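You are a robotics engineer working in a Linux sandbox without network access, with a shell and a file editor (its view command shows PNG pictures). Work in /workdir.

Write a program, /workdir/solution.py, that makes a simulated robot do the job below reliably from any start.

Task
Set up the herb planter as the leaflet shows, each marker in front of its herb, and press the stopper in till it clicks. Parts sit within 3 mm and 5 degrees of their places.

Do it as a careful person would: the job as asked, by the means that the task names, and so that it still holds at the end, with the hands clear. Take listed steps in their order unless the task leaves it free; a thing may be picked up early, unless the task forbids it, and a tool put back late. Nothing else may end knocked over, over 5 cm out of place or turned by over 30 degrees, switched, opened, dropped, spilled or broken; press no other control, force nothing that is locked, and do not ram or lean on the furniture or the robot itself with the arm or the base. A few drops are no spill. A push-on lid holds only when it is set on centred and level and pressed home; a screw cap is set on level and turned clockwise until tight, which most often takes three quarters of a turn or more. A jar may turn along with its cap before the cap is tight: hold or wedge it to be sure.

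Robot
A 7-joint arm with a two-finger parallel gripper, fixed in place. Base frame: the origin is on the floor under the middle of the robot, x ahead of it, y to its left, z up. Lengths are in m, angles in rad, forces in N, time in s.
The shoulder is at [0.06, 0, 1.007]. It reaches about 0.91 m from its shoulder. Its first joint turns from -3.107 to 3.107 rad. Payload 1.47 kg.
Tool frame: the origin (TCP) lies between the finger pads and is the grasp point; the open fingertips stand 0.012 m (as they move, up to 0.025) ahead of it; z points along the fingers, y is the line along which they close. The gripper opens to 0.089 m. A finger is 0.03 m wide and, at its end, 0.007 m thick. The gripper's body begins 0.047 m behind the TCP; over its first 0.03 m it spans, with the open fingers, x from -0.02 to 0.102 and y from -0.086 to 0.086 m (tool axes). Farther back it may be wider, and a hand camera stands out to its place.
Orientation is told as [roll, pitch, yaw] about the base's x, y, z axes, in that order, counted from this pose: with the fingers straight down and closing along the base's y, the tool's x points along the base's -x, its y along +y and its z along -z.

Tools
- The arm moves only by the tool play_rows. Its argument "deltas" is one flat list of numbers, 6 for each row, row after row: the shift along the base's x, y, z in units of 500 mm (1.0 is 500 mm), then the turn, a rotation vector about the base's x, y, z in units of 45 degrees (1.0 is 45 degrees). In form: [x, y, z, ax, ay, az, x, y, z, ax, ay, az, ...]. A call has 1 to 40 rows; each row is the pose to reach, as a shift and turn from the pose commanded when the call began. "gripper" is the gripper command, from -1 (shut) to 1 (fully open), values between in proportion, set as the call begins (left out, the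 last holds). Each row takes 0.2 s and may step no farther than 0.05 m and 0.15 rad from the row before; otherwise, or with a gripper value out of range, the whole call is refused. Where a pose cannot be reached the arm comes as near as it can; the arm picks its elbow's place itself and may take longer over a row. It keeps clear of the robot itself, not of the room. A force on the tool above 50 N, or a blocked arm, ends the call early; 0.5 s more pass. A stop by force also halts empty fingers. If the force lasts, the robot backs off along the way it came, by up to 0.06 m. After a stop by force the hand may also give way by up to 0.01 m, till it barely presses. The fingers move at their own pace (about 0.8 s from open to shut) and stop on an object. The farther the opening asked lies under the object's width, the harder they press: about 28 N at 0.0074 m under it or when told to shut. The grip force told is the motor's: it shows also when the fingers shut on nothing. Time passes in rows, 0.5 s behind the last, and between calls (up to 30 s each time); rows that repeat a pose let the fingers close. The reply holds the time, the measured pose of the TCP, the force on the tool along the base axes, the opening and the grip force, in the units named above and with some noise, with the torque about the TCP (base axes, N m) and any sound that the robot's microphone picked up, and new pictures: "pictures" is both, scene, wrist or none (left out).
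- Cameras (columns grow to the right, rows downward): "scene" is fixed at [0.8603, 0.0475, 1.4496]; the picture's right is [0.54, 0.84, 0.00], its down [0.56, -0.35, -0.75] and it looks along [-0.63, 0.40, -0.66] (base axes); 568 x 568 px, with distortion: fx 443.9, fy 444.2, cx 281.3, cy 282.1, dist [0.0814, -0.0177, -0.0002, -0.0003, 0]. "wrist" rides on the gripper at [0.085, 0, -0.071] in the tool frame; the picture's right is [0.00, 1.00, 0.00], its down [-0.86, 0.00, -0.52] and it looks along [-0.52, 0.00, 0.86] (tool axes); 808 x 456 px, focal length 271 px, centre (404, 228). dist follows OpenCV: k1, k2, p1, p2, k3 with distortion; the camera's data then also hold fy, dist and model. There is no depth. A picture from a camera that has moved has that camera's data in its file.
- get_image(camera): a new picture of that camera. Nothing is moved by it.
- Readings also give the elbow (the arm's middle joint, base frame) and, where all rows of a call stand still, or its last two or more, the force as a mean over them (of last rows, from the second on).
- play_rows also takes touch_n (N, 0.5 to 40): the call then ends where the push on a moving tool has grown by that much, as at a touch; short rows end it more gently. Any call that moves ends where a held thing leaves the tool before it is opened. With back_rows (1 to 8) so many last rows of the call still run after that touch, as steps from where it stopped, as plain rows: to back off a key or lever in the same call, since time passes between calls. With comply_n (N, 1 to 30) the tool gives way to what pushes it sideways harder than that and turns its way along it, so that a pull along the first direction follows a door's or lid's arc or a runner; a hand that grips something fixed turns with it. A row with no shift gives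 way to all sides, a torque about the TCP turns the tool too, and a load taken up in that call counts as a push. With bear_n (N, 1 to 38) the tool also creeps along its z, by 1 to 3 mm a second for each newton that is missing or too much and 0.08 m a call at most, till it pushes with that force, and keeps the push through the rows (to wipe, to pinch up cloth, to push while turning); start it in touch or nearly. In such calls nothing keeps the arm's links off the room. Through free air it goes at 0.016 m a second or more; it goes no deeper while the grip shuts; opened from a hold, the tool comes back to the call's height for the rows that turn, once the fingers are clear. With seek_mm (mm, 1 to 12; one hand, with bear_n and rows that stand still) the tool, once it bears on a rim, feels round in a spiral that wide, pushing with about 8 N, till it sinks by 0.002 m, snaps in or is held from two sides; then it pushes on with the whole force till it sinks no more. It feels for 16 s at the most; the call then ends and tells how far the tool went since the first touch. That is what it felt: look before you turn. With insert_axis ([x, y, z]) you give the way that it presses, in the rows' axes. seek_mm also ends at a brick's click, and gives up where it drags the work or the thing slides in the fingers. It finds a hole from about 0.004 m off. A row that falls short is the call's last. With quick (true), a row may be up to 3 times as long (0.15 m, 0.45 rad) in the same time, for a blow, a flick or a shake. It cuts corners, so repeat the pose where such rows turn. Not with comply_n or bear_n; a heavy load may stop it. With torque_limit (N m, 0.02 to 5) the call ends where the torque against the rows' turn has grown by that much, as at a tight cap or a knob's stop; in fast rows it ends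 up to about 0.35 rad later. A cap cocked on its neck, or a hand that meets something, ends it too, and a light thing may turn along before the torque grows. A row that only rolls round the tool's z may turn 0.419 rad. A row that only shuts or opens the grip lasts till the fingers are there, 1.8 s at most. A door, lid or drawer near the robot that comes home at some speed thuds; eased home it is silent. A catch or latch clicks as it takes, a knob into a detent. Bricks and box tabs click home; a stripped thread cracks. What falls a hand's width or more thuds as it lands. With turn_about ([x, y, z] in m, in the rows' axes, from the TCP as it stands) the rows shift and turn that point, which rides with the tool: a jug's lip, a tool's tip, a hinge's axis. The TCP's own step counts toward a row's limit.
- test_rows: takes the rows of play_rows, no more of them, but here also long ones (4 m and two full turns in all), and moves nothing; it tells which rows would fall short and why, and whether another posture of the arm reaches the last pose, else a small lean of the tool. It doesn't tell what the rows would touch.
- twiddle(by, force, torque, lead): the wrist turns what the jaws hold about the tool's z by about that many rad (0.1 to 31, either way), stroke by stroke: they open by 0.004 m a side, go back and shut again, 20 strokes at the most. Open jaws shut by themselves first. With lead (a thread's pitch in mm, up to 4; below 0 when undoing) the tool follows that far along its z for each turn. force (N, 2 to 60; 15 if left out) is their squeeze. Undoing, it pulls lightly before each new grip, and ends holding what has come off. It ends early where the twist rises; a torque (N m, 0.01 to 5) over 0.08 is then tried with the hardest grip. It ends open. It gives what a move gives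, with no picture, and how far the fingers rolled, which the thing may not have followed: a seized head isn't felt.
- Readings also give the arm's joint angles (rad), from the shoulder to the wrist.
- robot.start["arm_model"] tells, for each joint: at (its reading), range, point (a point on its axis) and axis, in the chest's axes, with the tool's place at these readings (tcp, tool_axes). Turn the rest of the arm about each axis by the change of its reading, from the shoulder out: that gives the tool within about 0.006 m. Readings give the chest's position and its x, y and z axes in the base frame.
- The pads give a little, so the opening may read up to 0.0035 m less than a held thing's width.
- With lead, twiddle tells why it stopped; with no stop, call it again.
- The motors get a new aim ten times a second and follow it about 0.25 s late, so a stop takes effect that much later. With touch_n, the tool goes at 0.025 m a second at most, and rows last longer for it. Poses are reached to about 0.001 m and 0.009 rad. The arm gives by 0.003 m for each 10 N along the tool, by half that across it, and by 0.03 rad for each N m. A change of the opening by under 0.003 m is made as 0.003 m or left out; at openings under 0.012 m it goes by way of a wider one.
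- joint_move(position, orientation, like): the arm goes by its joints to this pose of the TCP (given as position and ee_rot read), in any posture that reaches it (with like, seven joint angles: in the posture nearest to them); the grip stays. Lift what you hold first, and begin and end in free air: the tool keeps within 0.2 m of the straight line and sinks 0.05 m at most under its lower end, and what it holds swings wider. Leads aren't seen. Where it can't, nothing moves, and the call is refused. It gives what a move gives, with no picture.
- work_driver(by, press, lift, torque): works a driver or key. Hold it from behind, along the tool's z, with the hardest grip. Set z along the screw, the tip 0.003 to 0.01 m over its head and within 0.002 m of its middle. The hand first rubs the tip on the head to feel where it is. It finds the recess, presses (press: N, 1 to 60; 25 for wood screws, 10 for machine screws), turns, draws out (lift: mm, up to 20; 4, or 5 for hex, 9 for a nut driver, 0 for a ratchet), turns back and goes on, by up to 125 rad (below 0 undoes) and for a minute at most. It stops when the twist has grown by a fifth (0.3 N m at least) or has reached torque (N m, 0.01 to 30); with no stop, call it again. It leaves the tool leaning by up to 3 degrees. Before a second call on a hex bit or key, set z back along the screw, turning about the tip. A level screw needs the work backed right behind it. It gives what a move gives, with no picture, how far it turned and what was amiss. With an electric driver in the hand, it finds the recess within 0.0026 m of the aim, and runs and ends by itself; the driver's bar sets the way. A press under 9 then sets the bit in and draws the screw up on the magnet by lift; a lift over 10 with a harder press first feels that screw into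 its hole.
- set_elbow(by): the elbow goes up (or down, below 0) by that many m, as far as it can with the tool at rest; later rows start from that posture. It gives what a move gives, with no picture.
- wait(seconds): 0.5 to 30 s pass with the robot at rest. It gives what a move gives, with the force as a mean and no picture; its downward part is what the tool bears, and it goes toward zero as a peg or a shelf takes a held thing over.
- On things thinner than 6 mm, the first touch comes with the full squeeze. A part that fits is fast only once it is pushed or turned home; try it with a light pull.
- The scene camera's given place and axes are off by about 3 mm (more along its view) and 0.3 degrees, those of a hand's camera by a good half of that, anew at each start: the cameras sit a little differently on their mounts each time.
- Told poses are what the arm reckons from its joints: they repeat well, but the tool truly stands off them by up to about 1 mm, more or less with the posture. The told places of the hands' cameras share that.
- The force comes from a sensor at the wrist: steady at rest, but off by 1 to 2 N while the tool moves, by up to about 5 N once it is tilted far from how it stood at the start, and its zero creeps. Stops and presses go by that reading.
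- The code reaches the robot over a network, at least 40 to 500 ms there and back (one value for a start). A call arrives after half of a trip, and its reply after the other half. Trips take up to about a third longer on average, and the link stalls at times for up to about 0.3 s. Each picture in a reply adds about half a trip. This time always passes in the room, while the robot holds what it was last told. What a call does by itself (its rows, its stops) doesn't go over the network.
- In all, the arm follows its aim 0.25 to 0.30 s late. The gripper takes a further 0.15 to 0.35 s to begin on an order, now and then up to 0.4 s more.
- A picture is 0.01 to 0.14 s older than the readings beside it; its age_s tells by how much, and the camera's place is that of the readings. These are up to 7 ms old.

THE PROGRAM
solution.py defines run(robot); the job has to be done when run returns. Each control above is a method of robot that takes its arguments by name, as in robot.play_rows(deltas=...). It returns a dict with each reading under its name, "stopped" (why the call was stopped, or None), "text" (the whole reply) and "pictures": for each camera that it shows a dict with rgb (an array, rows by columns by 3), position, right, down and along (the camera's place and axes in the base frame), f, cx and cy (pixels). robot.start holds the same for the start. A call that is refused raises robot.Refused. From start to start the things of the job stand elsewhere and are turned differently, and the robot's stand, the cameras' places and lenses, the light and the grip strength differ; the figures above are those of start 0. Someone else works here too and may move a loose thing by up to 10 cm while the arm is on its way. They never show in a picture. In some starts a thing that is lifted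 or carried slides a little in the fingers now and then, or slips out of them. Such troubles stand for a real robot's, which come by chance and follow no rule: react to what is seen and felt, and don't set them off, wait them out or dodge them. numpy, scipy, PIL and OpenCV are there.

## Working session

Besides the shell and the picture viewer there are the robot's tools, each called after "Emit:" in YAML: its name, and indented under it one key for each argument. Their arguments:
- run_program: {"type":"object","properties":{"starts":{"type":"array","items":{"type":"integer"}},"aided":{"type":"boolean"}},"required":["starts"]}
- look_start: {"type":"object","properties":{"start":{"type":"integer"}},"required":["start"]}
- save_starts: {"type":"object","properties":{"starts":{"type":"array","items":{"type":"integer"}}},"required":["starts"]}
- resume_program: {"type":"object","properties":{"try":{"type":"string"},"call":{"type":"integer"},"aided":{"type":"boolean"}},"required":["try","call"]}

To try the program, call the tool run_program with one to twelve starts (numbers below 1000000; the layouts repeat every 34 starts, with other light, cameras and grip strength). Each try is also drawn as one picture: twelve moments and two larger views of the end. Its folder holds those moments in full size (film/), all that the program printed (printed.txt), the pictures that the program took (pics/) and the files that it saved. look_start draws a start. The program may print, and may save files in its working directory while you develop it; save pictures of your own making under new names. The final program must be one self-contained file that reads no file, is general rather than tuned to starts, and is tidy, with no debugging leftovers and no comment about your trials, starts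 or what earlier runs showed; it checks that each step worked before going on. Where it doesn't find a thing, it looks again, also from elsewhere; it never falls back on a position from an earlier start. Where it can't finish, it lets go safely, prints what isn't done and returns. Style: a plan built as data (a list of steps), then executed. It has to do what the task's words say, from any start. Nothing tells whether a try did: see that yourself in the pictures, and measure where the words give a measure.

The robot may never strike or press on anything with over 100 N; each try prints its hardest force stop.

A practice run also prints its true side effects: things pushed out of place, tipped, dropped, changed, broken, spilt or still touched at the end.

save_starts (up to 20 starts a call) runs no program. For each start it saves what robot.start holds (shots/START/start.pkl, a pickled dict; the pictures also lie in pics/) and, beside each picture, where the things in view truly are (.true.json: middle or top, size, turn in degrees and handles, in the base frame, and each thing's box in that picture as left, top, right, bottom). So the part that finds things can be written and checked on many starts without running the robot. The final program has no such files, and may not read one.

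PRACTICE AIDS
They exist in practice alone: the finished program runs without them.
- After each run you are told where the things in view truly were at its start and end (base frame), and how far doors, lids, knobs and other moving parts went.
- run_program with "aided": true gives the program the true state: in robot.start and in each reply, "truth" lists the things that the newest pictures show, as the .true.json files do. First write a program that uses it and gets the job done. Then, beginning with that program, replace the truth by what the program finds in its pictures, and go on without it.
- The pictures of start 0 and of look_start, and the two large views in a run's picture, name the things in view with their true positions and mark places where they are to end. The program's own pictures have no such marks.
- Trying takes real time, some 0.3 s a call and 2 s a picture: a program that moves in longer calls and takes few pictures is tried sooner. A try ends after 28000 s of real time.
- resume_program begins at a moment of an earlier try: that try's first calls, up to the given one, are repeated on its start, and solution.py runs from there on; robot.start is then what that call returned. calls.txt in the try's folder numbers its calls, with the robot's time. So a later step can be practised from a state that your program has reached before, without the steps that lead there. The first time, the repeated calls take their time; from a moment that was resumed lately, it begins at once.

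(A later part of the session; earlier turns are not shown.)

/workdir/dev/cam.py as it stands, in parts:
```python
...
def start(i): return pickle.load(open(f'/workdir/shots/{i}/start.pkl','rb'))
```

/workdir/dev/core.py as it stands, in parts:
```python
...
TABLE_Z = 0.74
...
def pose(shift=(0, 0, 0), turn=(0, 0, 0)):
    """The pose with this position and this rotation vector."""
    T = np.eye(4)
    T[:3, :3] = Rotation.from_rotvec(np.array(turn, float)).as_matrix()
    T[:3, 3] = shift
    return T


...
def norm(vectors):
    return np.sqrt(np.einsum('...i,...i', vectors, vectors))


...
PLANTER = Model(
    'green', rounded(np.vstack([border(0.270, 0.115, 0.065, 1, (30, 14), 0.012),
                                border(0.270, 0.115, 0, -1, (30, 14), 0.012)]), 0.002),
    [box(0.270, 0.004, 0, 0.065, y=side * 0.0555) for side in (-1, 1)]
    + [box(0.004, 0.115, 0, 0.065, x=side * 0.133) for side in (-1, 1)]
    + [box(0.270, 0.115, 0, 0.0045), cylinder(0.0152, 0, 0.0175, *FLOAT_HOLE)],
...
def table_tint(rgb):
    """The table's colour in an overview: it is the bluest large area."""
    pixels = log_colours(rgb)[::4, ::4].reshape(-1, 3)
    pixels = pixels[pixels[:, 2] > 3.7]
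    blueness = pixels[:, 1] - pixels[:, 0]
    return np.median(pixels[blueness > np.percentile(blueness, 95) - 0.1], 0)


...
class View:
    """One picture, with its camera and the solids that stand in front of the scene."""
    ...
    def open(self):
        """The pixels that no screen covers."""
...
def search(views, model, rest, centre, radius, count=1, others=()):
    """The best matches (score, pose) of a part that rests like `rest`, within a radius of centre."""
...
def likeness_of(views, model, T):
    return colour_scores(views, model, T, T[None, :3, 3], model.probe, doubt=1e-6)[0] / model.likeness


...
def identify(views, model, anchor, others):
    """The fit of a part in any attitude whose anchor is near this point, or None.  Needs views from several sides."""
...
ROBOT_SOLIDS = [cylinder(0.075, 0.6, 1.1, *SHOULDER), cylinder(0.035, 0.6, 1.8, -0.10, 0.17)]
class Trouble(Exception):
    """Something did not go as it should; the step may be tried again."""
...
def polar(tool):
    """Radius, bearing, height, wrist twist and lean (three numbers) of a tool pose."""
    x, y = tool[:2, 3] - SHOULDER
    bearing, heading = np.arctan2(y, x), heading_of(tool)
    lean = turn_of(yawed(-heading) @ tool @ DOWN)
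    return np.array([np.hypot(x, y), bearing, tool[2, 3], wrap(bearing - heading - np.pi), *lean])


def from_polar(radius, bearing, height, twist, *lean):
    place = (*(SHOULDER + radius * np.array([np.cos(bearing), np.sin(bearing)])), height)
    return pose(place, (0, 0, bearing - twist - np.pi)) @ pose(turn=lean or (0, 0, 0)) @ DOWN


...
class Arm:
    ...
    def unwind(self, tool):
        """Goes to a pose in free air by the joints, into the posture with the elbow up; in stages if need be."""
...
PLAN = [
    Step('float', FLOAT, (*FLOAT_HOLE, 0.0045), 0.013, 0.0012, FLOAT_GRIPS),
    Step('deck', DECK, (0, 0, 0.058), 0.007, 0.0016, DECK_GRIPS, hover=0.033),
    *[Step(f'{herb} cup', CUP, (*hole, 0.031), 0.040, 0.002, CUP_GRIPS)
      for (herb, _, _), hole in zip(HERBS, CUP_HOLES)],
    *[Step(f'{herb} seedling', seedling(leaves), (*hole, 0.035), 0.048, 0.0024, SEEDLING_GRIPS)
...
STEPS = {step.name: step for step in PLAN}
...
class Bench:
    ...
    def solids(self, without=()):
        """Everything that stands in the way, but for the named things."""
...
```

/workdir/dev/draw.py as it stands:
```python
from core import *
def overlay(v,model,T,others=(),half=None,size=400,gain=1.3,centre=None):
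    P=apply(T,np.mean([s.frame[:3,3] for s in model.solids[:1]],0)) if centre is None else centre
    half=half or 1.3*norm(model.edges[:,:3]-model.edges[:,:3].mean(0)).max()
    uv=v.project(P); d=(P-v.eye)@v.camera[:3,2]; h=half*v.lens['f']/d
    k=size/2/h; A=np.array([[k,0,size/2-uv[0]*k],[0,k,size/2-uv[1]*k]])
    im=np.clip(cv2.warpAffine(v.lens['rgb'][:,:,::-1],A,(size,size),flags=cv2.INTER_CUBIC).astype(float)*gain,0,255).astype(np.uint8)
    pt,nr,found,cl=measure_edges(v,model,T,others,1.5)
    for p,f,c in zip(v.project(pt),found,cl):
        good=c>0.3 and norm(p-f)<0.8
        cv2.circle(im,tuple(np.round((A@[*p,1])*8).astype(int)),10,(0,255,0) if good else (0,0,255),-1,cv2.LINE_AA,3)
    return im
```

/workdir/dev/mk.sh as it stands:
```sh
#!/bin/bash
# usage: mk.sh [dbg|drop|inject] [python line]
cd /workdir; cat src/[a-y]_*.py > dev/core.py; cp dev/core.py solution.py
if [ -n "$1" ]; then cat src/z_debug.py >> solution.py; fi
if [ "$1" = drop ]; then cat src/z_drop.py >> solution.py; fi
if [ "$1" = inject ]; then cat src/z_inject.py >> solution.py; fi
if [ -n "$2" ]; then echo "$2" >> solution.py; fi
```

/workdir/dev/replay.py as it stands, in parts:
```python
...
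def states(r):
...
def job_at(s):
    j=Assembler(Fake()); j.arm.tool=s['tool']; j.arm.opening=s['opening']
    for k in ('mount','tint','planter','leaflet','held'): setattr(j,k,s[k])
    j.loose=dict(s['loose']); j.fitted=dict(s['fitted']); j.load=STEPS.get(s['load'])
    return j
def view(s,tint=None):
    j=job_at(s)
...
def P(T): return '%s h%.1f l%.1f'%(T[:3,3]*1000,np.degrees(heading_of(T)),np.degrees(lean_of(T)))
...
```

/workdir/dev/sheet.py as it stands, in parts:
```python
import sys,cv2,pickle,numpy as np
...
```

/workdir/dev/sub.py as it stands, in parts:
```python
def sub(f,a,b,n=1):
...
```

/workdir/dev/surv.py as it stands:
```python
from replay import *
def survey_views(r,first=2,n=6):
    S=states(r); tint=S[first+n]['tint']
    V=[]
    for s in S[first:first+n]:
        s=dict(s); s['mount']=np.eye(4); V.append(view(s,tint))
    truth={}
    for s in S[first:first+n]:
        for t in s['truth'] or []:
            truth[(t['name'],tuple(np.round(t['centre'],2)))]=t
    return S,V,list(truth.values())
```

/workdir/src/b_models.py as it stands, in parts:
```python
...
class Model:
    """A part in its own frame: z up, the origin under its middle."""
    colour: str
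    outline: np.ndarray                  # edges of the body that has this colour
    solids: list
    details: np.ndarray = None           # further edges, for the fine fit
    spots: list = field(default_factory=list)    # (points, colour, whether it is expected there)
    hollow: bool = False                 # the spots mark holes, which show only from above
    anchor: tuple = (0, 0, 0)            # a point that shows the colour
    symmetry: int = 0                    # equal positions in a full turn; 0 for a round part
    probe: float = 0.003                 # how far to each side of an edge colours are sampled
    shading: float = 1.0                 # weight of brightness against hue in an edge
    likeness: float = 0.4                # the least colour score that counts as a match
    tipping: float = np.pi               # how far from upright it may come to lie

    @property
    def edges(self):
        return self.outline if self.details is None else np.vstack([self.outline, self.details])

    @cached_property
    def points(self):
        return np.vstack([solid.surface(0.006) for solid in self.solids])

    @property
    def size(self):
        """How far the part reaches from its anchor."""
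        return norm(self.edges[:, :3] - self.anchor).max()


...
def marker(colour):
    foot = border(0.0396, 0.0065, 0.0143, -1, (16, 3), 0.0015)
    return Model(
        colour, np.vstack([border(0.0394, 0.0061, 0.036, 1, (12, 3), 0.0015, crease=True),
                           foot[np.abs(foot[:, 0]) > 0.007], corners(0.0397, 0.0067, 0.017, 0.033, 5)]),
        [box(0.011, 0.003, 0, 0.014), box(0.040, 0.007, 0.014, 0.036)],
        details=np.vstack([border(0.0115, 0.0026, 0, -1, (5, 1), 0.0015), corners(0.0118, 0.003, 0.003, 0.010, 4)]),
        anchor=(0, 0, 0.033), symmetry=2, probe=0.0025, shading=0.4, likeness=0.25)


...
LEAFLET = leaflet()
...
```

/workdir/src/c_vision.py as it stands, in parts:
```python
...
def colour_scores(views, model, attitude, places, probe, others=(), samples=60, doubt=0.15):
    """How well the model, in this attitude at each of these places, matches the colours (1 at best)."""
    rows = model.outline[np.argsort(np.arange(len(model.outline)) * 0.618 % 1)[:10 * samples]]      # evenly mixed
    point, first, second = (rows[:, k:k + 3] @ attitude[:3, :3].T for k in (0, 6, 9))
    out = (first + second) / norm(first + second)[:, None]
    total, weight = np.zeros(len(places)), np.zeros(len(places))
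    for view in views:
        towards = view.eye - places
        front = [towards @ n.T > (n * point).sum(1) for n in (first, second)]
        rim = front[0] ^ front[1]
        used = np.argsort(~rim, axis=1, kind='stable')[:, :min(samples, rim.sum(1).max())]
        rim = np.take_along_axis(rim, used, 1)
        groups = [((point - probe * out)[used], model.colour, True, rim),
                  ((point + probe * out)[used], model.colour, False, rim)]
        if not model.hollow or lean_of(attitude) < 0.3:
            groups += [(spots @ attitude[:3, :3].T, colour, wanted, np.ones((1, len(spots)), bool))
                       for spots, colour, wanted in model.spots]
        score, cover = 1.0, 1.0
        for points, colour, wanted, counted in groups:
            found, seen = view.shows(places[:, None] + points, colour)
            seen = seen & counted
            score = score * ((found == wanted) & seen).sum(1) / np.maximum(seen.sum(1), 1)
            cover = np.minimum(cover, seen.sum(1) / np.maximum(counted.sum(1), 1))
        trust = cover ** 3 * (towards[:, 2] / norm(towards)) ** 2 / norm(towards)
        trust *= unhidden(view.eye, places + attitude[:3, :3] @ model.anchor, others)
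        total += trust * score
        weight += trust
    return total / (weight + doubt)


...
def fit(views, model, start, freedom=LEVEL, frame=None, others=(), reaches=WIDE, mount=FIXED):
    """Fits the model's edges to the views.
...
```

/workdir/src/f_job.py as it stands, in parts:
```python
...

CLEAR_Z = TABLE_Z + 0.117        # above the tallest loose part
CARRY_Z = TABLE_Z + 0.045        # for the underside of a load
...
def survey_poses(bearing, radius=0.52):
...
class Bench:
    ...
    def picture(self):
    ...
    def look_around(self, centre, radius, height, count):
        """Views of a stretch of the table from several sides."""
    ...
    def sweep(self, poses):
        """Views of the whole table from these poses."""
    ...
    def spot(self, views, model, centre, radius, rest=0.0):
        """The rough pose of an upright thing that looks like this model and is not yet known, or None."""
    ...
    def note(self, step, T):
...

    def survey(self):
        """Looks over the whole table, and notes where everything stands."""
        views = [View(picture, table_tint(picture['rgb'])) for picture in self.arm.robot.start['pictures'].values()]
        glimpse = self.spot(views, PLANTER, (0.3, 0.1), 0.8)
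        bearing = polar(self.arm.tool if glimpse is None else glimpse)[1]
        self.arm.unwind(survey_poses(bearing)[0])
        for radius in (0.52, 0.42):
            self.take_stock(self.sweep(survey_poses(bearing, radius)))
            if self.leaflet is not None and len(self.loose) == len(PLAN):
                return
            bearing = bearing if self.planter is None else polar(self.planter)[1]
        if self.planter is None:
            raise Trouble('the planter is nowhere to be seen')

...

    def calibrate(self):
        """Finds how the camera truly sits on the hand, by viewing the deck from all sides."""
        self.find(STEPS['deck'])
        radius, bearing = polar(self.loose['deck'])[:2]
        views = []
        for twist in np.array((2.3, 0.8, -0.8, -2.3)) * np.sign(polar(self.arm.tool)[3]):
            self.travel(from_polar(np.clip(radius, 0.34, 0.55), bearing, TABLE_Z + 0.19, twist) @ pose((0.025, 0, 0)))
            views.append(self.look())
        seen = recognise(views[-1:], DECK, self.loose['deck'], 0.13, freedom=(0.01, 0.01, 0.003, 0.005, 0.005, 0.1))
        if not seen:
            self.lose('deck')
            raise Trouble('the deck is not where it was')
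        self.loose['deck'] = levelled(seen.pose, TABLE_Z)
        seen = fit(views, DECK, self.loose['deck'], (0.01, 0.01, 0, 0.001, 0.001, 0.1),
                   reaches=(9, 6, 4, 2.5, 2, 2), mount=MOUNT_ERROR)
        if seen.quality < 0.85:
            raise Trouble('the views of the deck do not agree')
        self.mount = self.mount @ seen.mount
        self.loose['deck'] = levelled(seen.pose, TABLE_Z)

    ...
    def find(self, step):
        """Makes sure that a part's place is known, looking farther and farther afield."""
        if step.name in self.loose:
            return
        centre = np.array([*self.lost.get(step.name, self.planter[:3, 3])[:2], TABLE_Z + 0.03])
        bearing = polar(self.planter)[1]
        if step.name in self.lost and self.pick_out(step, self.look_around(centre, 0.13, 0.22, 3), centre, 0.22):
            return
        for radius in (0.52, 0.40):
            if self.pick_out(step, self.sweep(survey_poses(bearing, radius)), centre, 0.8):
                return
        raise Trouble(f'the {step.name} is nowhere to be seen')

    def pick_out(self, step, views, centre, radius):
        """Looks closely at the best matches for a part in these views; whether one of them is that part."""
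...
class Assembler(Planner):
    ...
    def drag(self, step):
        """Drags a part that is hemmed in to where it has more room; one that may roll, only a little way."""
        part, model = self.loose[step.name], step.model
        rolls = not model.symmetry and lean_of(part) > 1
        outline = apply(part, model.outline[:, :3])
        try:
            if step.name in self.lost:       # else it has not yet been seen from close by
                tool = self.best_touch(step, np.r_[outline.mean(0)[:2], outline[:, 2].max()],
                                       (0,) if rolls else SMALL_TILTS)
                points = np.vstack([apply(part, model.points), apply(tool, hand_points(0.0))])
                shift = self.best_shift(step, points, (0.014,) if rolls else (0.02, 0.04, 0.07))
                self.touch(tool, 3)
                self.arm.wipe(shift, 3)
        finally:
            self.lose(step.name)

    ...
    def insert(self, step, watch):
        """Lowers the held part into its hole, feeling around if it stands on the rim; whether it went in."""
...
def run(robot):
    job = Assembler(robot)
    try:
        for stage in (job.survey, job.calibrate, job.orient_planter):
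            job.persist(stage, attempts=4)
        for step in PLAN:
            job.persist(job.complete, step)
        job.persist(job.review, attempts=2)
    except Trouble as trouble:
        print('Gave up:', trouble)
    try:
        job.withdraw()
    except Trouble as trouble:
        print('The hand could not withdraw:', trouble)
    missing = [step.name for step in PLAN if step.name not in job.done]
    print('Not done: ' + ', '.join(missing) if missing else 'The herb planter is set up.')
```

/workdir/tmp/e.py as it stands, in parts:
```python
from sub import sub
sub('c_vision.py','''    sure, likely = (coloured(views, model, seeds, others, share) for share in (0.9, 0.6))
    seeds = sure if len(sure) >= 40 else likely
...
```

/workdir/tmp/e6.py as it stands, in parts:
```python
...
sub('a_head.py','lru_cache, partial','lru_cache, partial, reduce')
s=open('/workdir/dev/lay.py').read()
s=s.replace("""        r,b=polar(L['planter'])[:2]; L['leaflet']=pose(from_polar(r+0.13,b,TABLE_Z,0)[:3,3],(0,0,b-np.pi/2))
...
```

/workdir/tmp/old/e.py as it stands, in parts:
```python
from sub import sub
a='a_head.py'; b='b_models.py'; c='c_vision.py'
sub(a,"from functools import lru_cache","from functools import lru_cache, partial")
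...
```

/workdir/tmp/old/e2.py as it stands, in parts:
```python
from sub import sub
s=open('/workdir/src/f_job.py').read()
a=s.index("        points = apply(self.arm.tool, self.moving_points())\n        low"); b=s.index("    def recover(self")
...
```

View /tmp/a.png

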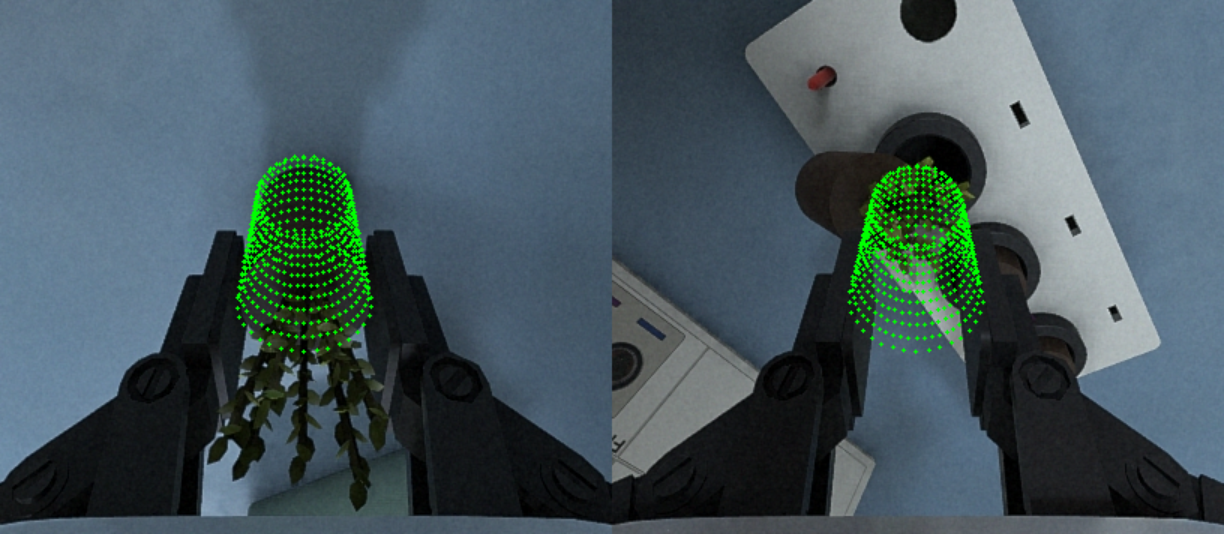

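```bash
cd /workdir && ls shots | wc -l; cat dev/stock.py; cat > dev/t2.py <<'E'
from replay import *
import json
for d in sorted(glob.glob('/workdir/shots/*'),key=lambda d:int(d.split('/')[-1])):
    st=pickle.load(open(d+'/start.pkl','rb'))
    views=[View(p,table_tint(p['rgb'])) for p in st['pictures'].values()]
    m=search(views,PLANTER,pose((0,0,TABLE_Z)),(0.3,0.1),0.8,2,ROBOT_SOLIDS)
    tr=[t for f in glob.glob(d+'/pics/*.true.json') for t in (lambda j: j if isinstance(j,list) else j.get('things',j))(json.load(open(f))) if t['name']=='green herb planter']
    c=np.array(tr[0]['centre']) if tr else None
    print(d.split('/')[-1], ['%.2f %.0f'%(s,1000*norm(T[:2,3]-c[:2]) if tr else -1) for s,T in m], 'bearing %.0f'%np.degrees(polar(pose(c))[1]) if tr else None, 'tool %.0f'%np.degrees(polar(pose(st['position']))[1]))
E
time dev/py dev/t2.py
```

```text
34
from surv import *
import core,time
TN = {'float': 'water level float', 'deck': 'planter deck', 'rosemary seedling': 'rosemary seedling', 'basil seedling': 'purple basil seedling',
       'thyme seedling': 'golden thyme seedling', 'stopper': 'filler stopper', 'planter': 'green herb planter'}
old=core.search; LOG=[]
def s2(views,model,rest,centre,radius,count=1,others=()):
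    r=old(views,model,rest,centre,radius,4 if model is CUP else 2,others); LOG.append((model,r)); return r[:count]
core.search=s2
for r in sys.argv[1:]:
    S,V,T=survey_views(r); j=Assembler(Fake()); LOG.clear(); t0=time.time(); j.take_stock(V); out=[]
    for (m,res),name in zip(LOG,['planter','leaflet']+[s.name for s in PLAN]):
        if name=='leaflet': out.append('%.2f'%res[0][0]); continue
        n='planting cup' if name.endswith('cup') else TN.get(name,name); c=np.array([t['centre'][:2] for t in T if t['name']==n])
        good=[s for s,X in res if len(c) and norm(c-X[:2,3]).min()<0.015]; bad=[s for s,X in res if not len(c) or norm(c-X[:2,3]).min()>0.04]
        out.append('%2d/%-2d'%(100*max(good+[0]),100*max(bad+[0])))
    print(r[-3:],' '.join(out),'%.0fs'%(time.time()-t0),flush=True)
0 ['0.84 2', '0.55 51'] bearing 66 tool 37
1 ['0.88 3', '0.62 33'] bearing -11 tool 23
2 ['0.70 6', '0.45 51'] bearing 49 tool 15
3 ['0.64 13', '0.42 71'] bearing -43 tool 9
4 ['0.72 1', '0.53 48'] bearing 54 tool 85
5 ['0.88 5', '0.60 28'] bearing -3 tool 8
6 ['0.77 2', '0.50 43'] bearing 53 tool 96
7 ['0.92 1', '0.59 33'] bearing 51 tool 29
8 ['0.86 3'] bearing 54 tool 72
9 ['0.86 4'] bearing 53 tool 56
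10 ['0.86 4', '0.59 32'] bearing -6 tool -32
11 ['0.75 2', '0.49 60'] bearing 50 tool 69
12 ['0.81 4'] bearing 51 tool 84
13 ['0.87 2', '0.56 43'] bearing 12 tool -1
14 ['0.67 6', '0.46 42'] bearing 44 tool 102
15 ['0.80 3', '0.49 35'] bearing 57 tool 100
16 ['0.80 4'] bearing -38 tool -64
17 ['0.87 4'] bearing 17 tool 16
18 ['0.76 6', '0.48 40'] bearing 2 tool -20
19 ['0.73 8', '0.49 50'] bearing 46 tool 56
20 ['0.90 5', '0.60 39'] bearing 49 tool 77
21 ['0.93 7', '0.55 37'] bearing 41 tool 56
22 ['0.88 1', '0.53 34'] bearing 62 tool 46
23 ['0.54 4', '0.42 41'] bearing 12 tool 78
24 ['0.93 4'] bearing 31 tool 20
25 ['0.79 1', '0.54 51'] bearing 18 tool 4
26 ['0.91 2', '0.56 50'] bearing 11 tool -13
27 ['0.92 6', '0.61 30'] bearing 1 tool 16
28 ['0.91 1', '0.43 72'] bearing 50 tool 44
29 ['0.69 4'] bearing -1 tool 61
30 ['0.78 2', '0.51 34'] bearing 24 tool 28
31 ['0.80 3'] bearing 18 tool -4
32 ['0.91 4'] bearing -3 tool 19
33 ['0.88 3', '0.57 36'] bearing 51 tool 76
real	0m37.382s
user	0m36.667s
sys	0m0.624s
```

```bash
cd /workdir && cat dev/sub.py && cat > /tmp/e1.py <<'E'
import sys; sys.path.insert(0,'/workdir/dev')
from sub import sub
s=open('/workdir/src/f_job.py').read()
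a=s.index("    def survey(self):"); b=s.index("    def calibrate(self):")
new='''    def find_planter(self):
        """Looks over the table, first where the start's pictures suggest, until it has views centred on the planter."""
        views = [View(picture, table_tint(picture['rgb'])) for picture in self.arm.robot.start['pictures'].values()]
        glimpses = search(views, PLANTER, pose((0, 0, TABLE_Z)), AHEAD, REACH)
        bearings = [polar(T)[1] for _, T in glimpses] + [0.7, -0.6]
        self.arm.unwind(survey_poses(bearings[0])[0])
        for bearing in bearings:
            self.overview = self.sweep(survey_poses(bearing))
            T = self.spot(self.overview, PLANTER, AHEAD, REACH)
            if T is not None:
                if abs(polar(T)[1] - bearing) > 0.2:
                    self.overview = self.sweep(survey_poses(polar(T)[1]))
                self.planter = T
                return
        raise Trouble('the planter is nowhere to be seen')

    def survey(self):
        """Notes where everything stands, with a second look if something is missing."""
        self.take_stock(self.overview)
        if self.leaflet is None or len(self.loose) < len(PLAN):
            views = self.sweep(survey_poses(polar(self.planter)[1], 0.42))
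            self.overview += views
            self.take_stock(views)

    def take_stock(self, views):
        """Adds the things that these views show to those already known."""
        if self.leaflet is None:
            radius, bearing = polar(self.planter)[:2]
            T = self.spot(views, LEAFLET, from_polar(radius + 0.22, bearing, TABLE_Z, 0)[:3, 3], 0.28)
            if T is not None:
                self.leaflet = fit(views, LEAFLET, T, (0.03, 0.03, 0, 0, 0, 0.1), reaches=(12, 8, 5, 3)).pose
        for step in PLAN:
            if step.name not in self.loose:
                T = self.spot(views, step.model, self.planter[:3, 3], REACH, step.rest)
                if T is not None:
                    self.note(step, T)

'''
open('/workdir/src/f_job.py','w').write(s[:a]+new+s[b:])
sub('f_job.py',"CLEAR_Z = TABLE_Z + 0.117 ","AHEAD, REACH = (0.3, 0.1), 0.75  # the stretch of table that is searched: a middle, and how far from it\nCLEAR_Z = TABLE_Z + 0.117 ")
sub('f_job.py','''        centre = np.array([*self.lost.get(step.name, self.planter[:3, 3])[:2], TABLE_Z + 0.03])
        bearing = polar(self.planter)[1]
        if step.name in self.lost and self.pick_out(step, self.look_around(centre, 0.13, 0.22, 3), centre, 0.22):
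            return
        for radius in (0.52, 0.40):
            if self.pick_out(step, self.sweep(survey_poses(bearing, radius)), centre, 0.8):
                return
''','''        if step.name in self.lost:
            centre = np.array([*self.lost[step.name][:2], TABLE_Z + 0.03])
            if self.pick_out(step, self.look_around(centre, 0.13, 0.22, 3), centre, 0.22):
                return
        for radius in (0.52, 0.40):
            views = self.sweep(survey_poses(polar(self.planter)[1], radius))
            if self.pick_out(step, views, self.planter[:3, 3], REACH):
                return
''')
sub('f_job.py',"(job.survey, job.calibrate, job.orient_planter)","(job.find_planter, job.survey, job.calibrate, job.orient_planter)")
sub('b_models.py',"    shading: float = 1.0 ","    halo: tuple = (1,)                   # at so many probes outside the outline, the colour should be gone\n    shading: float = 1.0 ")
sub('b_models.py',"symmetry=2, probe=0.0025, shading=0.4","symmetry=2, probe=0.0025, halo=(1, 3), shading=0.4")
sub('c_vision.py','''        groups = [((point - probe * out)[used], model.colour, True, rim),
                  ((point + probe * out)[used], model.colour, False, rim)]
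''','''        groups = [((point + k * probe * out)[used], model.colour, k < 0, rim) for k in (-1, *model.halo)]
''')
E
python3 /tmp/e1.py && dev/mk.sh dbg && sed -i 's/j.take_stock(V)/j.planter=j.spot(V,PLANTER,AHEAD,REACH); j.take_stock(V)/' dev/stock.py && ls runs | tr '\n' ' '
```

```text
def sub(f,a,b,n=1):
    f='/workdir/src/'+f
    s=open(f).read(); assert s.count(a)>=1,(f,a); open(f,'w').write(s.replace(a,b) if n==0 else s.replace(a,b,n))
003_start7 004_start26 005_start2 006_start2 007_start2 008_start2 009_start8 010_start7 011_start34 011_start35 011_start36 012_start37 012_start50 012_start60 012_start61 012_start64 012_start65 012_start66 013_start7 014_start7 015_start7 016_start100 016_start101 016_start102 016_start103 016_start104 016_start105 017_start100 017_start102 017_start105 018_start100 019_start102 019_start105 019_start106 019_start107 019_start108 019_start110 020_start111 020_start112 020_start113 020_start114 021_start138 021_start142 021_start144 021_start152 021_start162 021_start166 022_start170 022_start171 022_start173 022_start182 022_start186 022_start200 023_start173 023_start181 023_start192 023_start198 023_start200 023_start201 024_start174 024_start175 025_start177 025_start179 025_start180 025_start183 026_start205 026_start213 026_start220 026_start236 027_start220 028_start109 028_start115 028_start116 028_start117 028_start145 028_start146 
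```

```bash
cd /workdir && (time dev/py dev/stock.py 028_start109 028_start115 028_start117 028_start145 028_start146 021_start138 021_start142 021_start144 > /tmp/s1.txt 2>&1 &  dev/py dev/stock.py 021_start152 021_start162 021_start166 022_start170 022_start171 022_start182 025_start177 025_start180 > /tmp/s2.txt 2>&1; wait); cat /tmp/s1.txt /tmp/s2.txt
cat > dev/t3.py <<'E'
from replay import *
S=states('028_start116'); m=STEPS['thyme marker'].model
for halo in ((1,),(1,3)):
    m.halo=halo
    V=[view(S[77])]; print(halo,[('%.2f'%s,P(T)) for s,T in search(V,m,pose((0,0,0.744)),(-0.03,0.68,0),0.13,2)])
    V=[view(S[p]) for p in (103,104,105)]; j=job_at(S[105]); f=identify(V,m,np.array([-0.0219,0.6815,0.777]),j.solids()); print(f and (f.quality,P(f.pose),likeness_of(V,m,f.pose)))
    V=[view(S[p]) for p in range(119,125)]; print([('%.2f'%s,P(T)) for s,T in search(V,m,pose((0,0,0.744)),(0.43,0.36,0),0.75,2)])
E
dev/py dev/t3.py
```

```text
109  0/96 0.85  0/41  0/96  0/60  0/55  0/53  0/72  0/63  0/52  0/58  0/62  0/71  0/88  0/72 34s
115  0/94 0.83  0/39  0/92  0/58  0/56  0/55  0/55  0/74  0/53  0/40  0/42  0/46  0/66  0/69 26s
117  0/93 0.85  0/56  0/97  0/57  0/52  0/42  0/46  0/70  0/30  0/37  0/44  0/55  0/79  0/75 28s
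145  0/85 0.83  0/57  0/95  0/66  0/63  0/59  0/68  0/51  0/34  0/41  0/58  0/58  0/92  0/62 32s
146  0/93 0.94  0/66  0/96  0/60  0/57  0/57  0/49  0/69  0/46  0/43  0/62  0/64  0/76  0/72 32s
138 95/0  0.83 79/24 96/53 74/22 61/22 56/22 57/18 67/8  39/2  40/0  52/0  72/34 89/16 73/32 27s
142 95/0  0.83 71/25 96/53 59/29 56/29 56/29 78/23 77/0  53/2  55/0  54/25 71/33 86/15 80/35 30s
144 96/60 0.89 45/20 96/58 51/22 47/22 47/22 64/8  87/3  44/3  44/0  57/23 60/33 83/18 72/42 27s
152 91/0  0.93 72/20 97/58 64/21 61/21 59/21 71/7  75/0  60/4  47/0  45/29 66/32 89/14 81/32 30s
162 96/0  0.94 54/13 97/54 67/28 63/28 61/28 63/15 68/3  20/4  44/0  42/28 59/32 86/15 51/10 31s
166 89/0  0.56 55/17 96/50 65/21 60/21 51/21 76/26 41/2  31/2  37/0  35/0  62/36 67/12 61/28 33s
170 93/0  0.91 55/17 97/52 68/23 58/23 58/23 75/5  58/4  54/2  49/0  70/0  67/39 66/15 70/38 35s
171 94/60 0.95 76/39 89/54 70/29 59/29 55/29 59/20 45/2  33/2  49/0  62/26 66/36 85/22 78/36 31s
182 96/56 0.69 41/26 95/46 63/22 60/22 56/22 67/12 70/4  60/3  40/0  61/26 62/32 55/10 69/29 26s
177 92/57 0.87 53/39 96/56 60/20 57/20 55/20 60/14 58/1  43/1  45/0  45/0  57/34 83/20 65/31 26s
180 96/0  0.93 49/34 96/53 66/25 59/25 54/25 51/10 52/3  43/1  41/0  51/0  58/31 53/20 57/34 27s
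(1,) [('0.61', '[-27.19 687.5  744.  ] h45.0 l0.0'), ('0.58', '[-51.56 659.38 744.  ] h45.0 l0.0')]
None
[('0.69', '[573.44 132.19 744.  ] h33.7 l0.0'), ('0.45', '[-65.   640.31 744.  ] h138.8 l0.0')]
(1, 3) [('0.46', '[-51.56 658.44 744.  ] h48.8 l0.0'), ('0.45', '[-27.19 687.5  744.  ] h45.0 l0.0')]
None
[('0.69', '[573.44 132.19 744.  ] h33.7 l0.0'), ('0.35', '[-55.62 633.75 744.  ] h146.2 l0.0')]
real	4m3.515s
user	3m57.890s
sys	0m1.999s
```

Emit:
run_program:
  starts: [119,120,121,122,123,125,126]

```text
start 119: the program ran to its end; ended at 820 s after 311 calls; force stops 0; side effects: none; picture: runs/029_start119/film.png
truly, at the start (base frame, m): green herb planter middle [0.524, 0.145, 0.772], turned -97.0 degrees; water level float middle [0.308, -0.079, 0.784], turned -65.0 degrees; planter deck middle [0.351, 0.145, 0.757], turned -91.0 degrees; planting cup middle [0.356, 0.417, 0.766], turned 9.0 degrees; rosemary seedling middle [0.433, 0.391, 0.791], turned -145.0 degrees; rosemary marker middle [0.588, -0.256, 0.762], turned -23.0 degrees; planting cup middle [0.493, 0.547, 0.766], turned -110.0 degrees; purple basil seedling middle [0.628, 0.344, 0.791], turned -18.0 degrees; basil marker middle [0.467, -0.204, 0.762], turned -23.0 degrees; planting cup middle [0.7, 0.445, 0.766], turned 22.0 degrees; golden thyme seedling middle [0.326, 0.506, 0.791], turned 67.0 degrees; thyme marker middle [0.527, -0.23, 0.762], turned -23.0 degrees; filler neck middle [0.466, -0.106, 0.752], turned 39.0 degrees; filler stopper middle [0.647, -0.067, 0.749], turned -111.0 degrees; stock carton middle [0.39, 0.66, 0.751], turned 5.0 degrees; butter portion middle [0.52, 0.655, 0.751], turned -10.0 degrees
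truly, at the end (base frame, m): green herb planter middle [0.524, 0.145, 0.772], turned -97.0 degrees; water level float middle [0.542, 0.037, 0.789], turned -134.0 degrees; planter deck middle [0.525, 0.146, 0.815], turned -97.0 degrees; planting cup middle [0.532, 0.1, 0.797], turned 122.0 degrees; rosemary seedling middle [0.549, 0.239, 0.826], turned -16.0 degrees; rosemary marker middle [0.496, 0.245, 0.815], turned 83.0 degrees; planting cup middle [0.548, 0.24, 0.797], turned 63.0 degrees; purple basil seedling middle [0.54, 0.17, 0.826], turned 170.0 degrees; basil marker middle [0.488, 0.176, 0.815], turned 84.0 degrees; planting cup middle [0.541, 0.17, 0.797], turned -59.0 degrees; golden thyme seedling middle [0.532, 0.101, 0.826], turned -67.0 degrees; thyme marker middle [0.48, 0.106, 0.815], turned -97.0 degrees; filler neck middle [0.489, 0.043, 0.813], turned 62.0 degrees; filler stopper middle [0.489, 0.043, 0.83], turned 62.0 degrees; leaflet middle [0.856, 0.047, 0.873], turned -109.0 degrees
The herb planter is set up.

start 120: the program ran to its end; ended at 774 s after 303 calls; force stops 0; side effects: none; picture: runs/029_start120/film.png
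truly, at the start (base frame, m): green herb planter middle [0.625, 0.022, 0.772], turned -74.0 degrees; water level float middle [0.396, -0.158, 0.784], turned -110.0 degrees; planter deck middle [0.422, 0.059, 0.757], turned -95.0 degrees; planting cup middle [0.537, 0.248, 0.766], turned 167.0 degrees; rosemary seedling middle [0.437, 0.312, 0.791], turned 0.0 degrees; rosemary marker middle [0.509, -0.281, 0.762], turned -6.0 degrees; planting cup middle [0.595, 0.378, 0.766], turned 98.0 degrees; purple basil seedling middle [0.707, 0.213, 0.791], turned 48.0 degrees; basil marker middle [0.377, -0.267, 0.762], turned -6.0 degrees; planting cup middle [0.454, 0.248, 0.766], turned 84.0 degrees; golden thyme seedling middle [0.623, 0.265, 0.791], turned -150.0 degrees; thyme marker middle [0.443, -0.274, 0.762], turned -6.0 degrees; filler neck middle [0.601, -0.364, 0.752], turned 86.0 degrees; filler stopper middle [0.459, -0.169, 0.749], turned -124.0 degrees
truly, at the end (base frame, m): green herb planter middle [0.625, 0.022, 0.772], turned -74.0 degrees; water level float middle [0.684, -0.072, 0.789], turned -48.0 degrees; planter deck middle [0.625, 0.021, 0.815], turned -74.0 degrees; planting cup middle [0.629, 0.048, 0.797], turned 153.0 degrees; rosemary seedling middle [0.61, 0.116, 0.826], turned 169.0 degrees; rosemary marker middle [0.56, 0.101, 0.815], turned -74.0 degrees; planting cup middle [0.61, 0.115, 0.797], turned -142.0 degrees; purple basil seedling middle [0.629, 0.048, 0.826], turned -85.0 degrees; basil marker middle [0.58, 0.034, 0.815], turned 107.0 degrees; planting cup middle [0.648, -0.019, 0.797], turned 54.0 degrees; golden thyme seedling middle [0.649, -0.019, 0.826], turned -162.0 degrees; thyme marker middle [0.599, -0.034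, 0.815], turned -75.0 degrees; filler neck middle [0.632, -0.088, 0.813], turned 163.0 degrees; filler stopper middle [0.632, -0.088, 0.83], turned -47.0 degrees; marker holder middle [0.443, -0.275, 0.749], turned -96.0 degrees; leaflet middle [0.868, 0.042, 0.873], turned -85.0 degrees
The herb planter is set up.

start 121: the program ran to its end; ended at 775 s after 309 calls; force stops 0; side effects: none; picture: runs/029_start121/film.png
truly, at the start (base frame, m): green herb planter middle [0.506, 0.457, 0.772], turned -51.0 degrees; water level float middle [0.49, 0.186, 0.784], turned -76.0 degrees; planter deck middle [0.356, 0.3, 0.757], turned -44.0 degrees; planting cup middle [0.193, 0.513, 0.766], turned -145.0 degrees; rosemary seedling middle [0.114, 0.595, 0.791], turned -98.0 degrees; rosemary marker middle [0.701, 0.166, 0.762], turned 27.0 degrees; planting cup middle [0.309, 0.747, 0.766], turned -127.0 degrees; purple basil seedling middle [0.286, 0.633, 0.791], turned -45.0 degrees; basil marker middle [0.584, 0.105, 0.762], turned 27.0 degrees; planting cup middle [0.391, 0.619, 0.766], turned -1.0 degrees; golden thyme seedling middle [0.307, 0.493, 0.791], turned -56.0 degrees; thyme marker middle [0.643, 0.136, 0.762], turned 27.0 degrees; filler neck middle [0.681, 0.354, 0.752], turned 54.0 degrees; filler stopper middle [0.57, 0.183, 0.749], turned 146.0 degrees; marker holder middle [0.643, 0.136, 0.749], turned -63.0 degrees
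truly, at the end (base frame, m): green herb planter middle [0.506, 0.457, 0.772], turned -51.0 degrees; water level float middle [0.597, 0.394, 0.789], turned -38.0 degrees; planter deck middle [0.507, 0.456, 0.815], turned -50.0 degrees; planting cup middle [0.456, 0.538, 0.797], turned 164.0 degrees; rosemary seedling middle [0.456, 0.537, 0.826], turned -164.0 degrees; rosemary marker middle [0.415, 0.504, 0.815], turned 130.0 degrees; planting cup middle [0.499, 0.482, 0.797], turned 137.0 degrees; purple basil seedling middle [0.499, 0.483, 0.826], turned -65.0 degrees; basil marker middle [0.46, 0.45, 0.815], turned -50.0 degrees; planting cup middle [0.546, 0.429, 0.797], turned -20.0 degrees; golden thyme seedling middle [0.545, 0.429, 0.826], turned 43.0 degrees; thyme marker middle [0.505, 0.396, 0.815], turned 130.0 degrees; filler neck middle [0.557, 0.36, 0.813], turned -10.0 degrees; filler stopper middle [0.557, 0.36, 0.83], turned 6.0 degrees; marker holder middle [0.642, 0.136, 0.749], turned -63.0 degrees
The herb planter is set up.

start 122: the program ran to its end; ended at 779 s after 302 calls; force stops 0; side effects: none; picture: runs/029_start122/film.png
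truly, at the start (base frame, m): green herb planter middle [0.455, 0.454, 0.772], turned -48.0 degrees; water level float middle [0.451, 0.211, 0.784], turned -57.0 degrees; planter deck middle [0.305, 0.336, 0.757], turned -45.0 degrees; planting cup middle [0.102, 0.583, 0.766], turned 38.0 degrees; rosemary seedling middle [0.335, 0.67, 0.791], turned -80.0 degrees; rosemary marker middle [0.568, 0.218, 0.762], turned 65.0 degrees; planting cup middle [0.2, 0.608, 0.766], turned 67.0 degrees; purple basil seedling middle [0.076, 0.675, 0.791], turned -119.0 degrees; basil marker middle [0.514, 0.098, 0.762], turned 65.0 degrees; planting cup middle [0.244, 0.775, 0.766], turned -172.0 degrees; golden thyme seedling middle [0.156, 0.521, 0.791], turned -98.0 degrees; thyme marker middle [0.541, 0.158, 0.762], turned 65.0 degrees; filler neck middle [0.5, 0.264, 0.752], turned -166.0 degrees; filler stopper middle [0.589, 0.323, 0.749], turned -38.0 degrees; stock carton middle [-0.049, 0.742, 0.751], turned 50.0 degrees
truly, at the end (base frame, m): green herb planter middle [0.455, 0.454, 0.772], turned -48.0 degrees; water level float middle [0.55, 0.396, 0.789], turned -14.0 degrees; planter deck middle [0.456, 0.455, 0.815], turned -48.0 degrees; planting cup middle [0.496, 0.43, 0.797], turned 170.0 degrees; rosemary seedling middle [0.401, 0.534, 0.826], turned -37.0 degrees; rosemary marker middle [0.362, 0.498, 0.815], turned 132.0 degrees; planting cup middle [0.4, 0.533, 0.797], turned -12.0 degrees; purple basil seedling middle [0.448, 0.482, 0.826], turned 74.0 degrees; basil marker middle [0.41, 0.446, 0.815], turned 133.0 degrees; planting cup middle [0.448, 0.482, 0.797], turned 95.0 degrees; golden thyme seedling middle [0.496, 0.431, 0.826], turned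 -178.0 degrees; thyme marker middle [0.457, 0.395, 0.815], turned 134.0 degrees; filler neck middle [0.51, 0.36, 0.813], turned -139.0 degrees; filler stopper middle [0.51, 0.36, 0.83], turned -70.0 degrees; marker holder middle [0.541, 0.158, 0.749], turned -24.0 degrees; leaflet middle [0.672, 0.547, 0.873], turned -54.0 degrees
The herb planter is set up.

start 123: the program ran to its end; ended at 850 s after 352 calls; force stops 0; side effects: none; picture: runs/029_start123/film.png
truly, at the start (base frame, m): green herb planter middle [0.47, 0.357, 0.772], turned -45.0 degrees; water level float middle [0.55, 0.134, 0.784], turned -45.0 degrees; planter deck middle [0.32, 0.273, 0.757], turned -50.0 degrees; planting cup middle [0.143, 0.398, 0.766], turned 104.0 degrees; rosemary seedling middle [0.2, 0.627, 0.791], turned 37.0 degrees; rosemary marker middle [0.712, 0.135, 0.762], turned 33.0 degrees; planting cup middle [0.422, 0.657, 0.766], turned -96.0 degrees; purple basil seedling middle [0.283, 0.47, 0.791], turned 36.0 degrees; basil marker middle [0.602, 0.062, 0.762], turned 33.0 degrees; planting cup middle [0.575, 0.409, 0.766], turned 115.0 degrees; golden thyme seedling middle [0.081, 0.54, 0.791], turned 128.0 degrees; thyme marker middle [0.657, 0.098, 0.762], turned 33.0 degrees; filler neck middle [0.459, 0.137, 0.752], turned -24.0 degrees; filler stopper middle [0.642, 0.232, 0.749], turned 27.0 degrees; stock carton middle [-0.014, 0.636, 0.751], turned 50.0 degrees; butter portion middle [0.081, 0.725, 0.751], turned 35.0 degrees
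truly, at the end (base frame, m): green herb planter middle [0.47, 0.357, 0.772], turned -45.0 degrees; water level float middle [0.567, 0.304, 0.789], turned 17.0 degrees; planter deck middle [0.471, 0.357, 0.815], turned -45.0 degrees; planting cup middle [0.461, 0.383, 0.797], turned 90.0 degrees; rosemary seedling middle [0.411, 0.434, 0.826], turned -26.0 degrees; rosemary marker middle [0.376, 0.396, 0.815], turned 135.0 degrees; planting cup middle [0.412, 0.433, 0.797], turned -78.0 degrees; purple basil seedling middle [0.462, 0.384, 0.826], turned 24.0 degrees; basil marker middle [0.426, 0.346, 0.815], turned 135.0 degrees; planting cup middle [0.511, 0.333, 0.797], turned -40.0 degrees; golden thyme seedling middle [0.511, 0.333, 0.826], turned 92.0 degrees; thyme marker middle [0.476, 0.297, 0.815], turned 135.0 degrees; filler neck middle [0.53, 0.265, 0.813], turned 24.0 degrees; filler stopper middle [0.53, 0.265, 0.83], turned 88.0 degrees
The herb planter is set up.

start 125: the program ran to its end; ended at 782 s after 301 calls; force stops 0; side effects: none; picture: runs/029_start125/film.png
truly, at the start (base frame, m): green herb planter middle [0.576, 0.105, 0.772], turned -89.0 degrees; water level float middle [0.334, -0.125, 0.784], turned -55.0 degrees; planter deck middle [0.406, 0.104, 0.757], turned -97.0 degrees; planting cup middle [0.421, 0.525, 0.766], turned -148.0 degrees; rosemary seedling middle [0.439, 0.395, 0.791], turned -15.0 degrees; rosemary marker middle [0.57, -0.195, 0.762], turned 15.0 degrees; planting cup middle [0.566, 0.506, 0.766], turned 65.0 degrees; purple basil seedling middle [0.616, 0.359, 0.791], turned 130.0 degrees; basil marker middle [0.443, -0.228, 0.762], turned 15.0 degrees; planting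 cup middle [0.528, 0.341, 0.766], turned -148.0 degrees; golden thyme seedling middle [0.35, 0.342, 0.791], turned -130.0 degrees; thyme marker middle [0.507, -0.212, 0.762], turned 15.0 degrees; filler neck middle [0.423, -0.105, 0.752], turned -9.0 degrees; filler stopper middle [0.554, -0.109, 0.749], turned 173.0 degrees
truly, at the end (base frame, m): green herb planter middle [0.576, 0.105, 0.772], turned -89.0 degrees; water level float middle [0.609, 0.0, 0.789], turned -13.0 degrees; planter deck middle [0.577, 0.105, 0.815], turned -89.0 degrees; planting cup middle [0.587, 0.201, 0.797], turned -12.0 degrees; rosemary seedling middle [0.587, 0.2, 0.826], turned 89.0 degrees; rosemary marker middle [0.535, 0.199, 0.815], turned -89.0 degrees; planting cup middle [0.589, 0.131, 0.797], turned -39.0 degrees; purple basil seedling middle [0.589, 0.131, 0.826], turned -33.0 degrees; basil marker middle [0.537, 0.129, 0.815], turned 91.0 degrees; planting cup middle [0.591, 0.06, 0.797], turned 122.0 degrees; golden thyme seedling middle [0.591, 0.061, 0.826], turned -8.0 degrees; thyme marker middle [0.539, 0.059, 0.815], turned 92.0 degrees; filler neck middle [0.556, -0.002, 0.813], turned 36.0 degrees; filler stopper middle [0.556, -0.002, 0.83], turned -141.0 degrees; leaflet middle [0.797, 0.124, 0.873], turned -83.0 degrees
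The herb planter is set up.

start 126: the program ran to its end; ended at 871 s after 352 calls; force stops 0; side effects: none; picture: runs/029_start126/film.png
truly, at the start (base frame, m): green herb planter middle [0.543, 0.288, 0.772], turned -45.0 degrees; water level float middle [0.663, 0.063, 0.784], turned -68.0 degrees; planter deck middle [0.412, 0.218, 0.757], turned -44.0 degrees; planting cup middle [0.24, 0.605, 0.766], turned 112.0 degrees; rosemary seedling middle [0.24, 0.352, 0.791], turned -134.0 degrees; rosemary marker middle [0.75, 0.054, 0.762], turned 60.0 degrees; planting cup middle [0.492, 0.514, 0.766], turned -161.0 degrees; purple basil seedling middle [0.342, 0.515, 0.791], turned -170.0 degrees; basil marker middle [0.684, -0.061, 0.762], turned 60.0 degrees; planting cup middle [0.165, 0.393, 0.766], turned -61.0 degrees; golden thyme seedling middle [0.396, 0.438, 0.791], turned -92.0 degrees; thyme marker middle [0.717, -0.004, 0.762], turned 60.0 degrees; filler neck middle [0.733, 0.167, 0.752], turned -64.0 degrees; filler stopper middle [0.706, 0.306, 0.749], turned -8.0 degrees
truly, at the end (base frame, m): green herb planter middle [0.543, 0.288, 0.772], turned -45.0 degrees; water level float middle [0.639, 0.235, 0.789], turned -8.0 degrees; planter deck middle [0.544, 0.287, 0.815], turned -45.0 degrees; planting cup middle [0.584, 0.264, 0.797], turned -147.0 degrees; rosemary seedling middle [0.487, 0.362, 0.826], turned 88.0 degrees; rosemary marker middle [0.448, 0.326, 0.815], turned 135.0 degrees; planting cup middle [0.485, 0.362, 0.797], turned 23.0 degrees; purple basil seedling middle [0.534, 0.313, 0.826], turned 176.0 degrees; basil marker middle [0.498, 0.276, 0.815], turned 135.0 degrees; planting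 cup middle [0.535, 0.314, 0.797], turned 179.0 degrees; golden thyme seedling middle [0.584, 0.263, 0.826], turned -166.0 degrees; thyme marker middle [0.548, 0.227, 0.815], turned 136.0 degrees; filler neck middle [0.603, 0.195, 0.813], turned 147.0 degrees; filler stopper middle [0.603, 0.195, 0.83], turned -69.0 degrees; leaflet middle [0.831, 0.449, 0.873], turned -32.0 degrees
The herb planter is set up.
```

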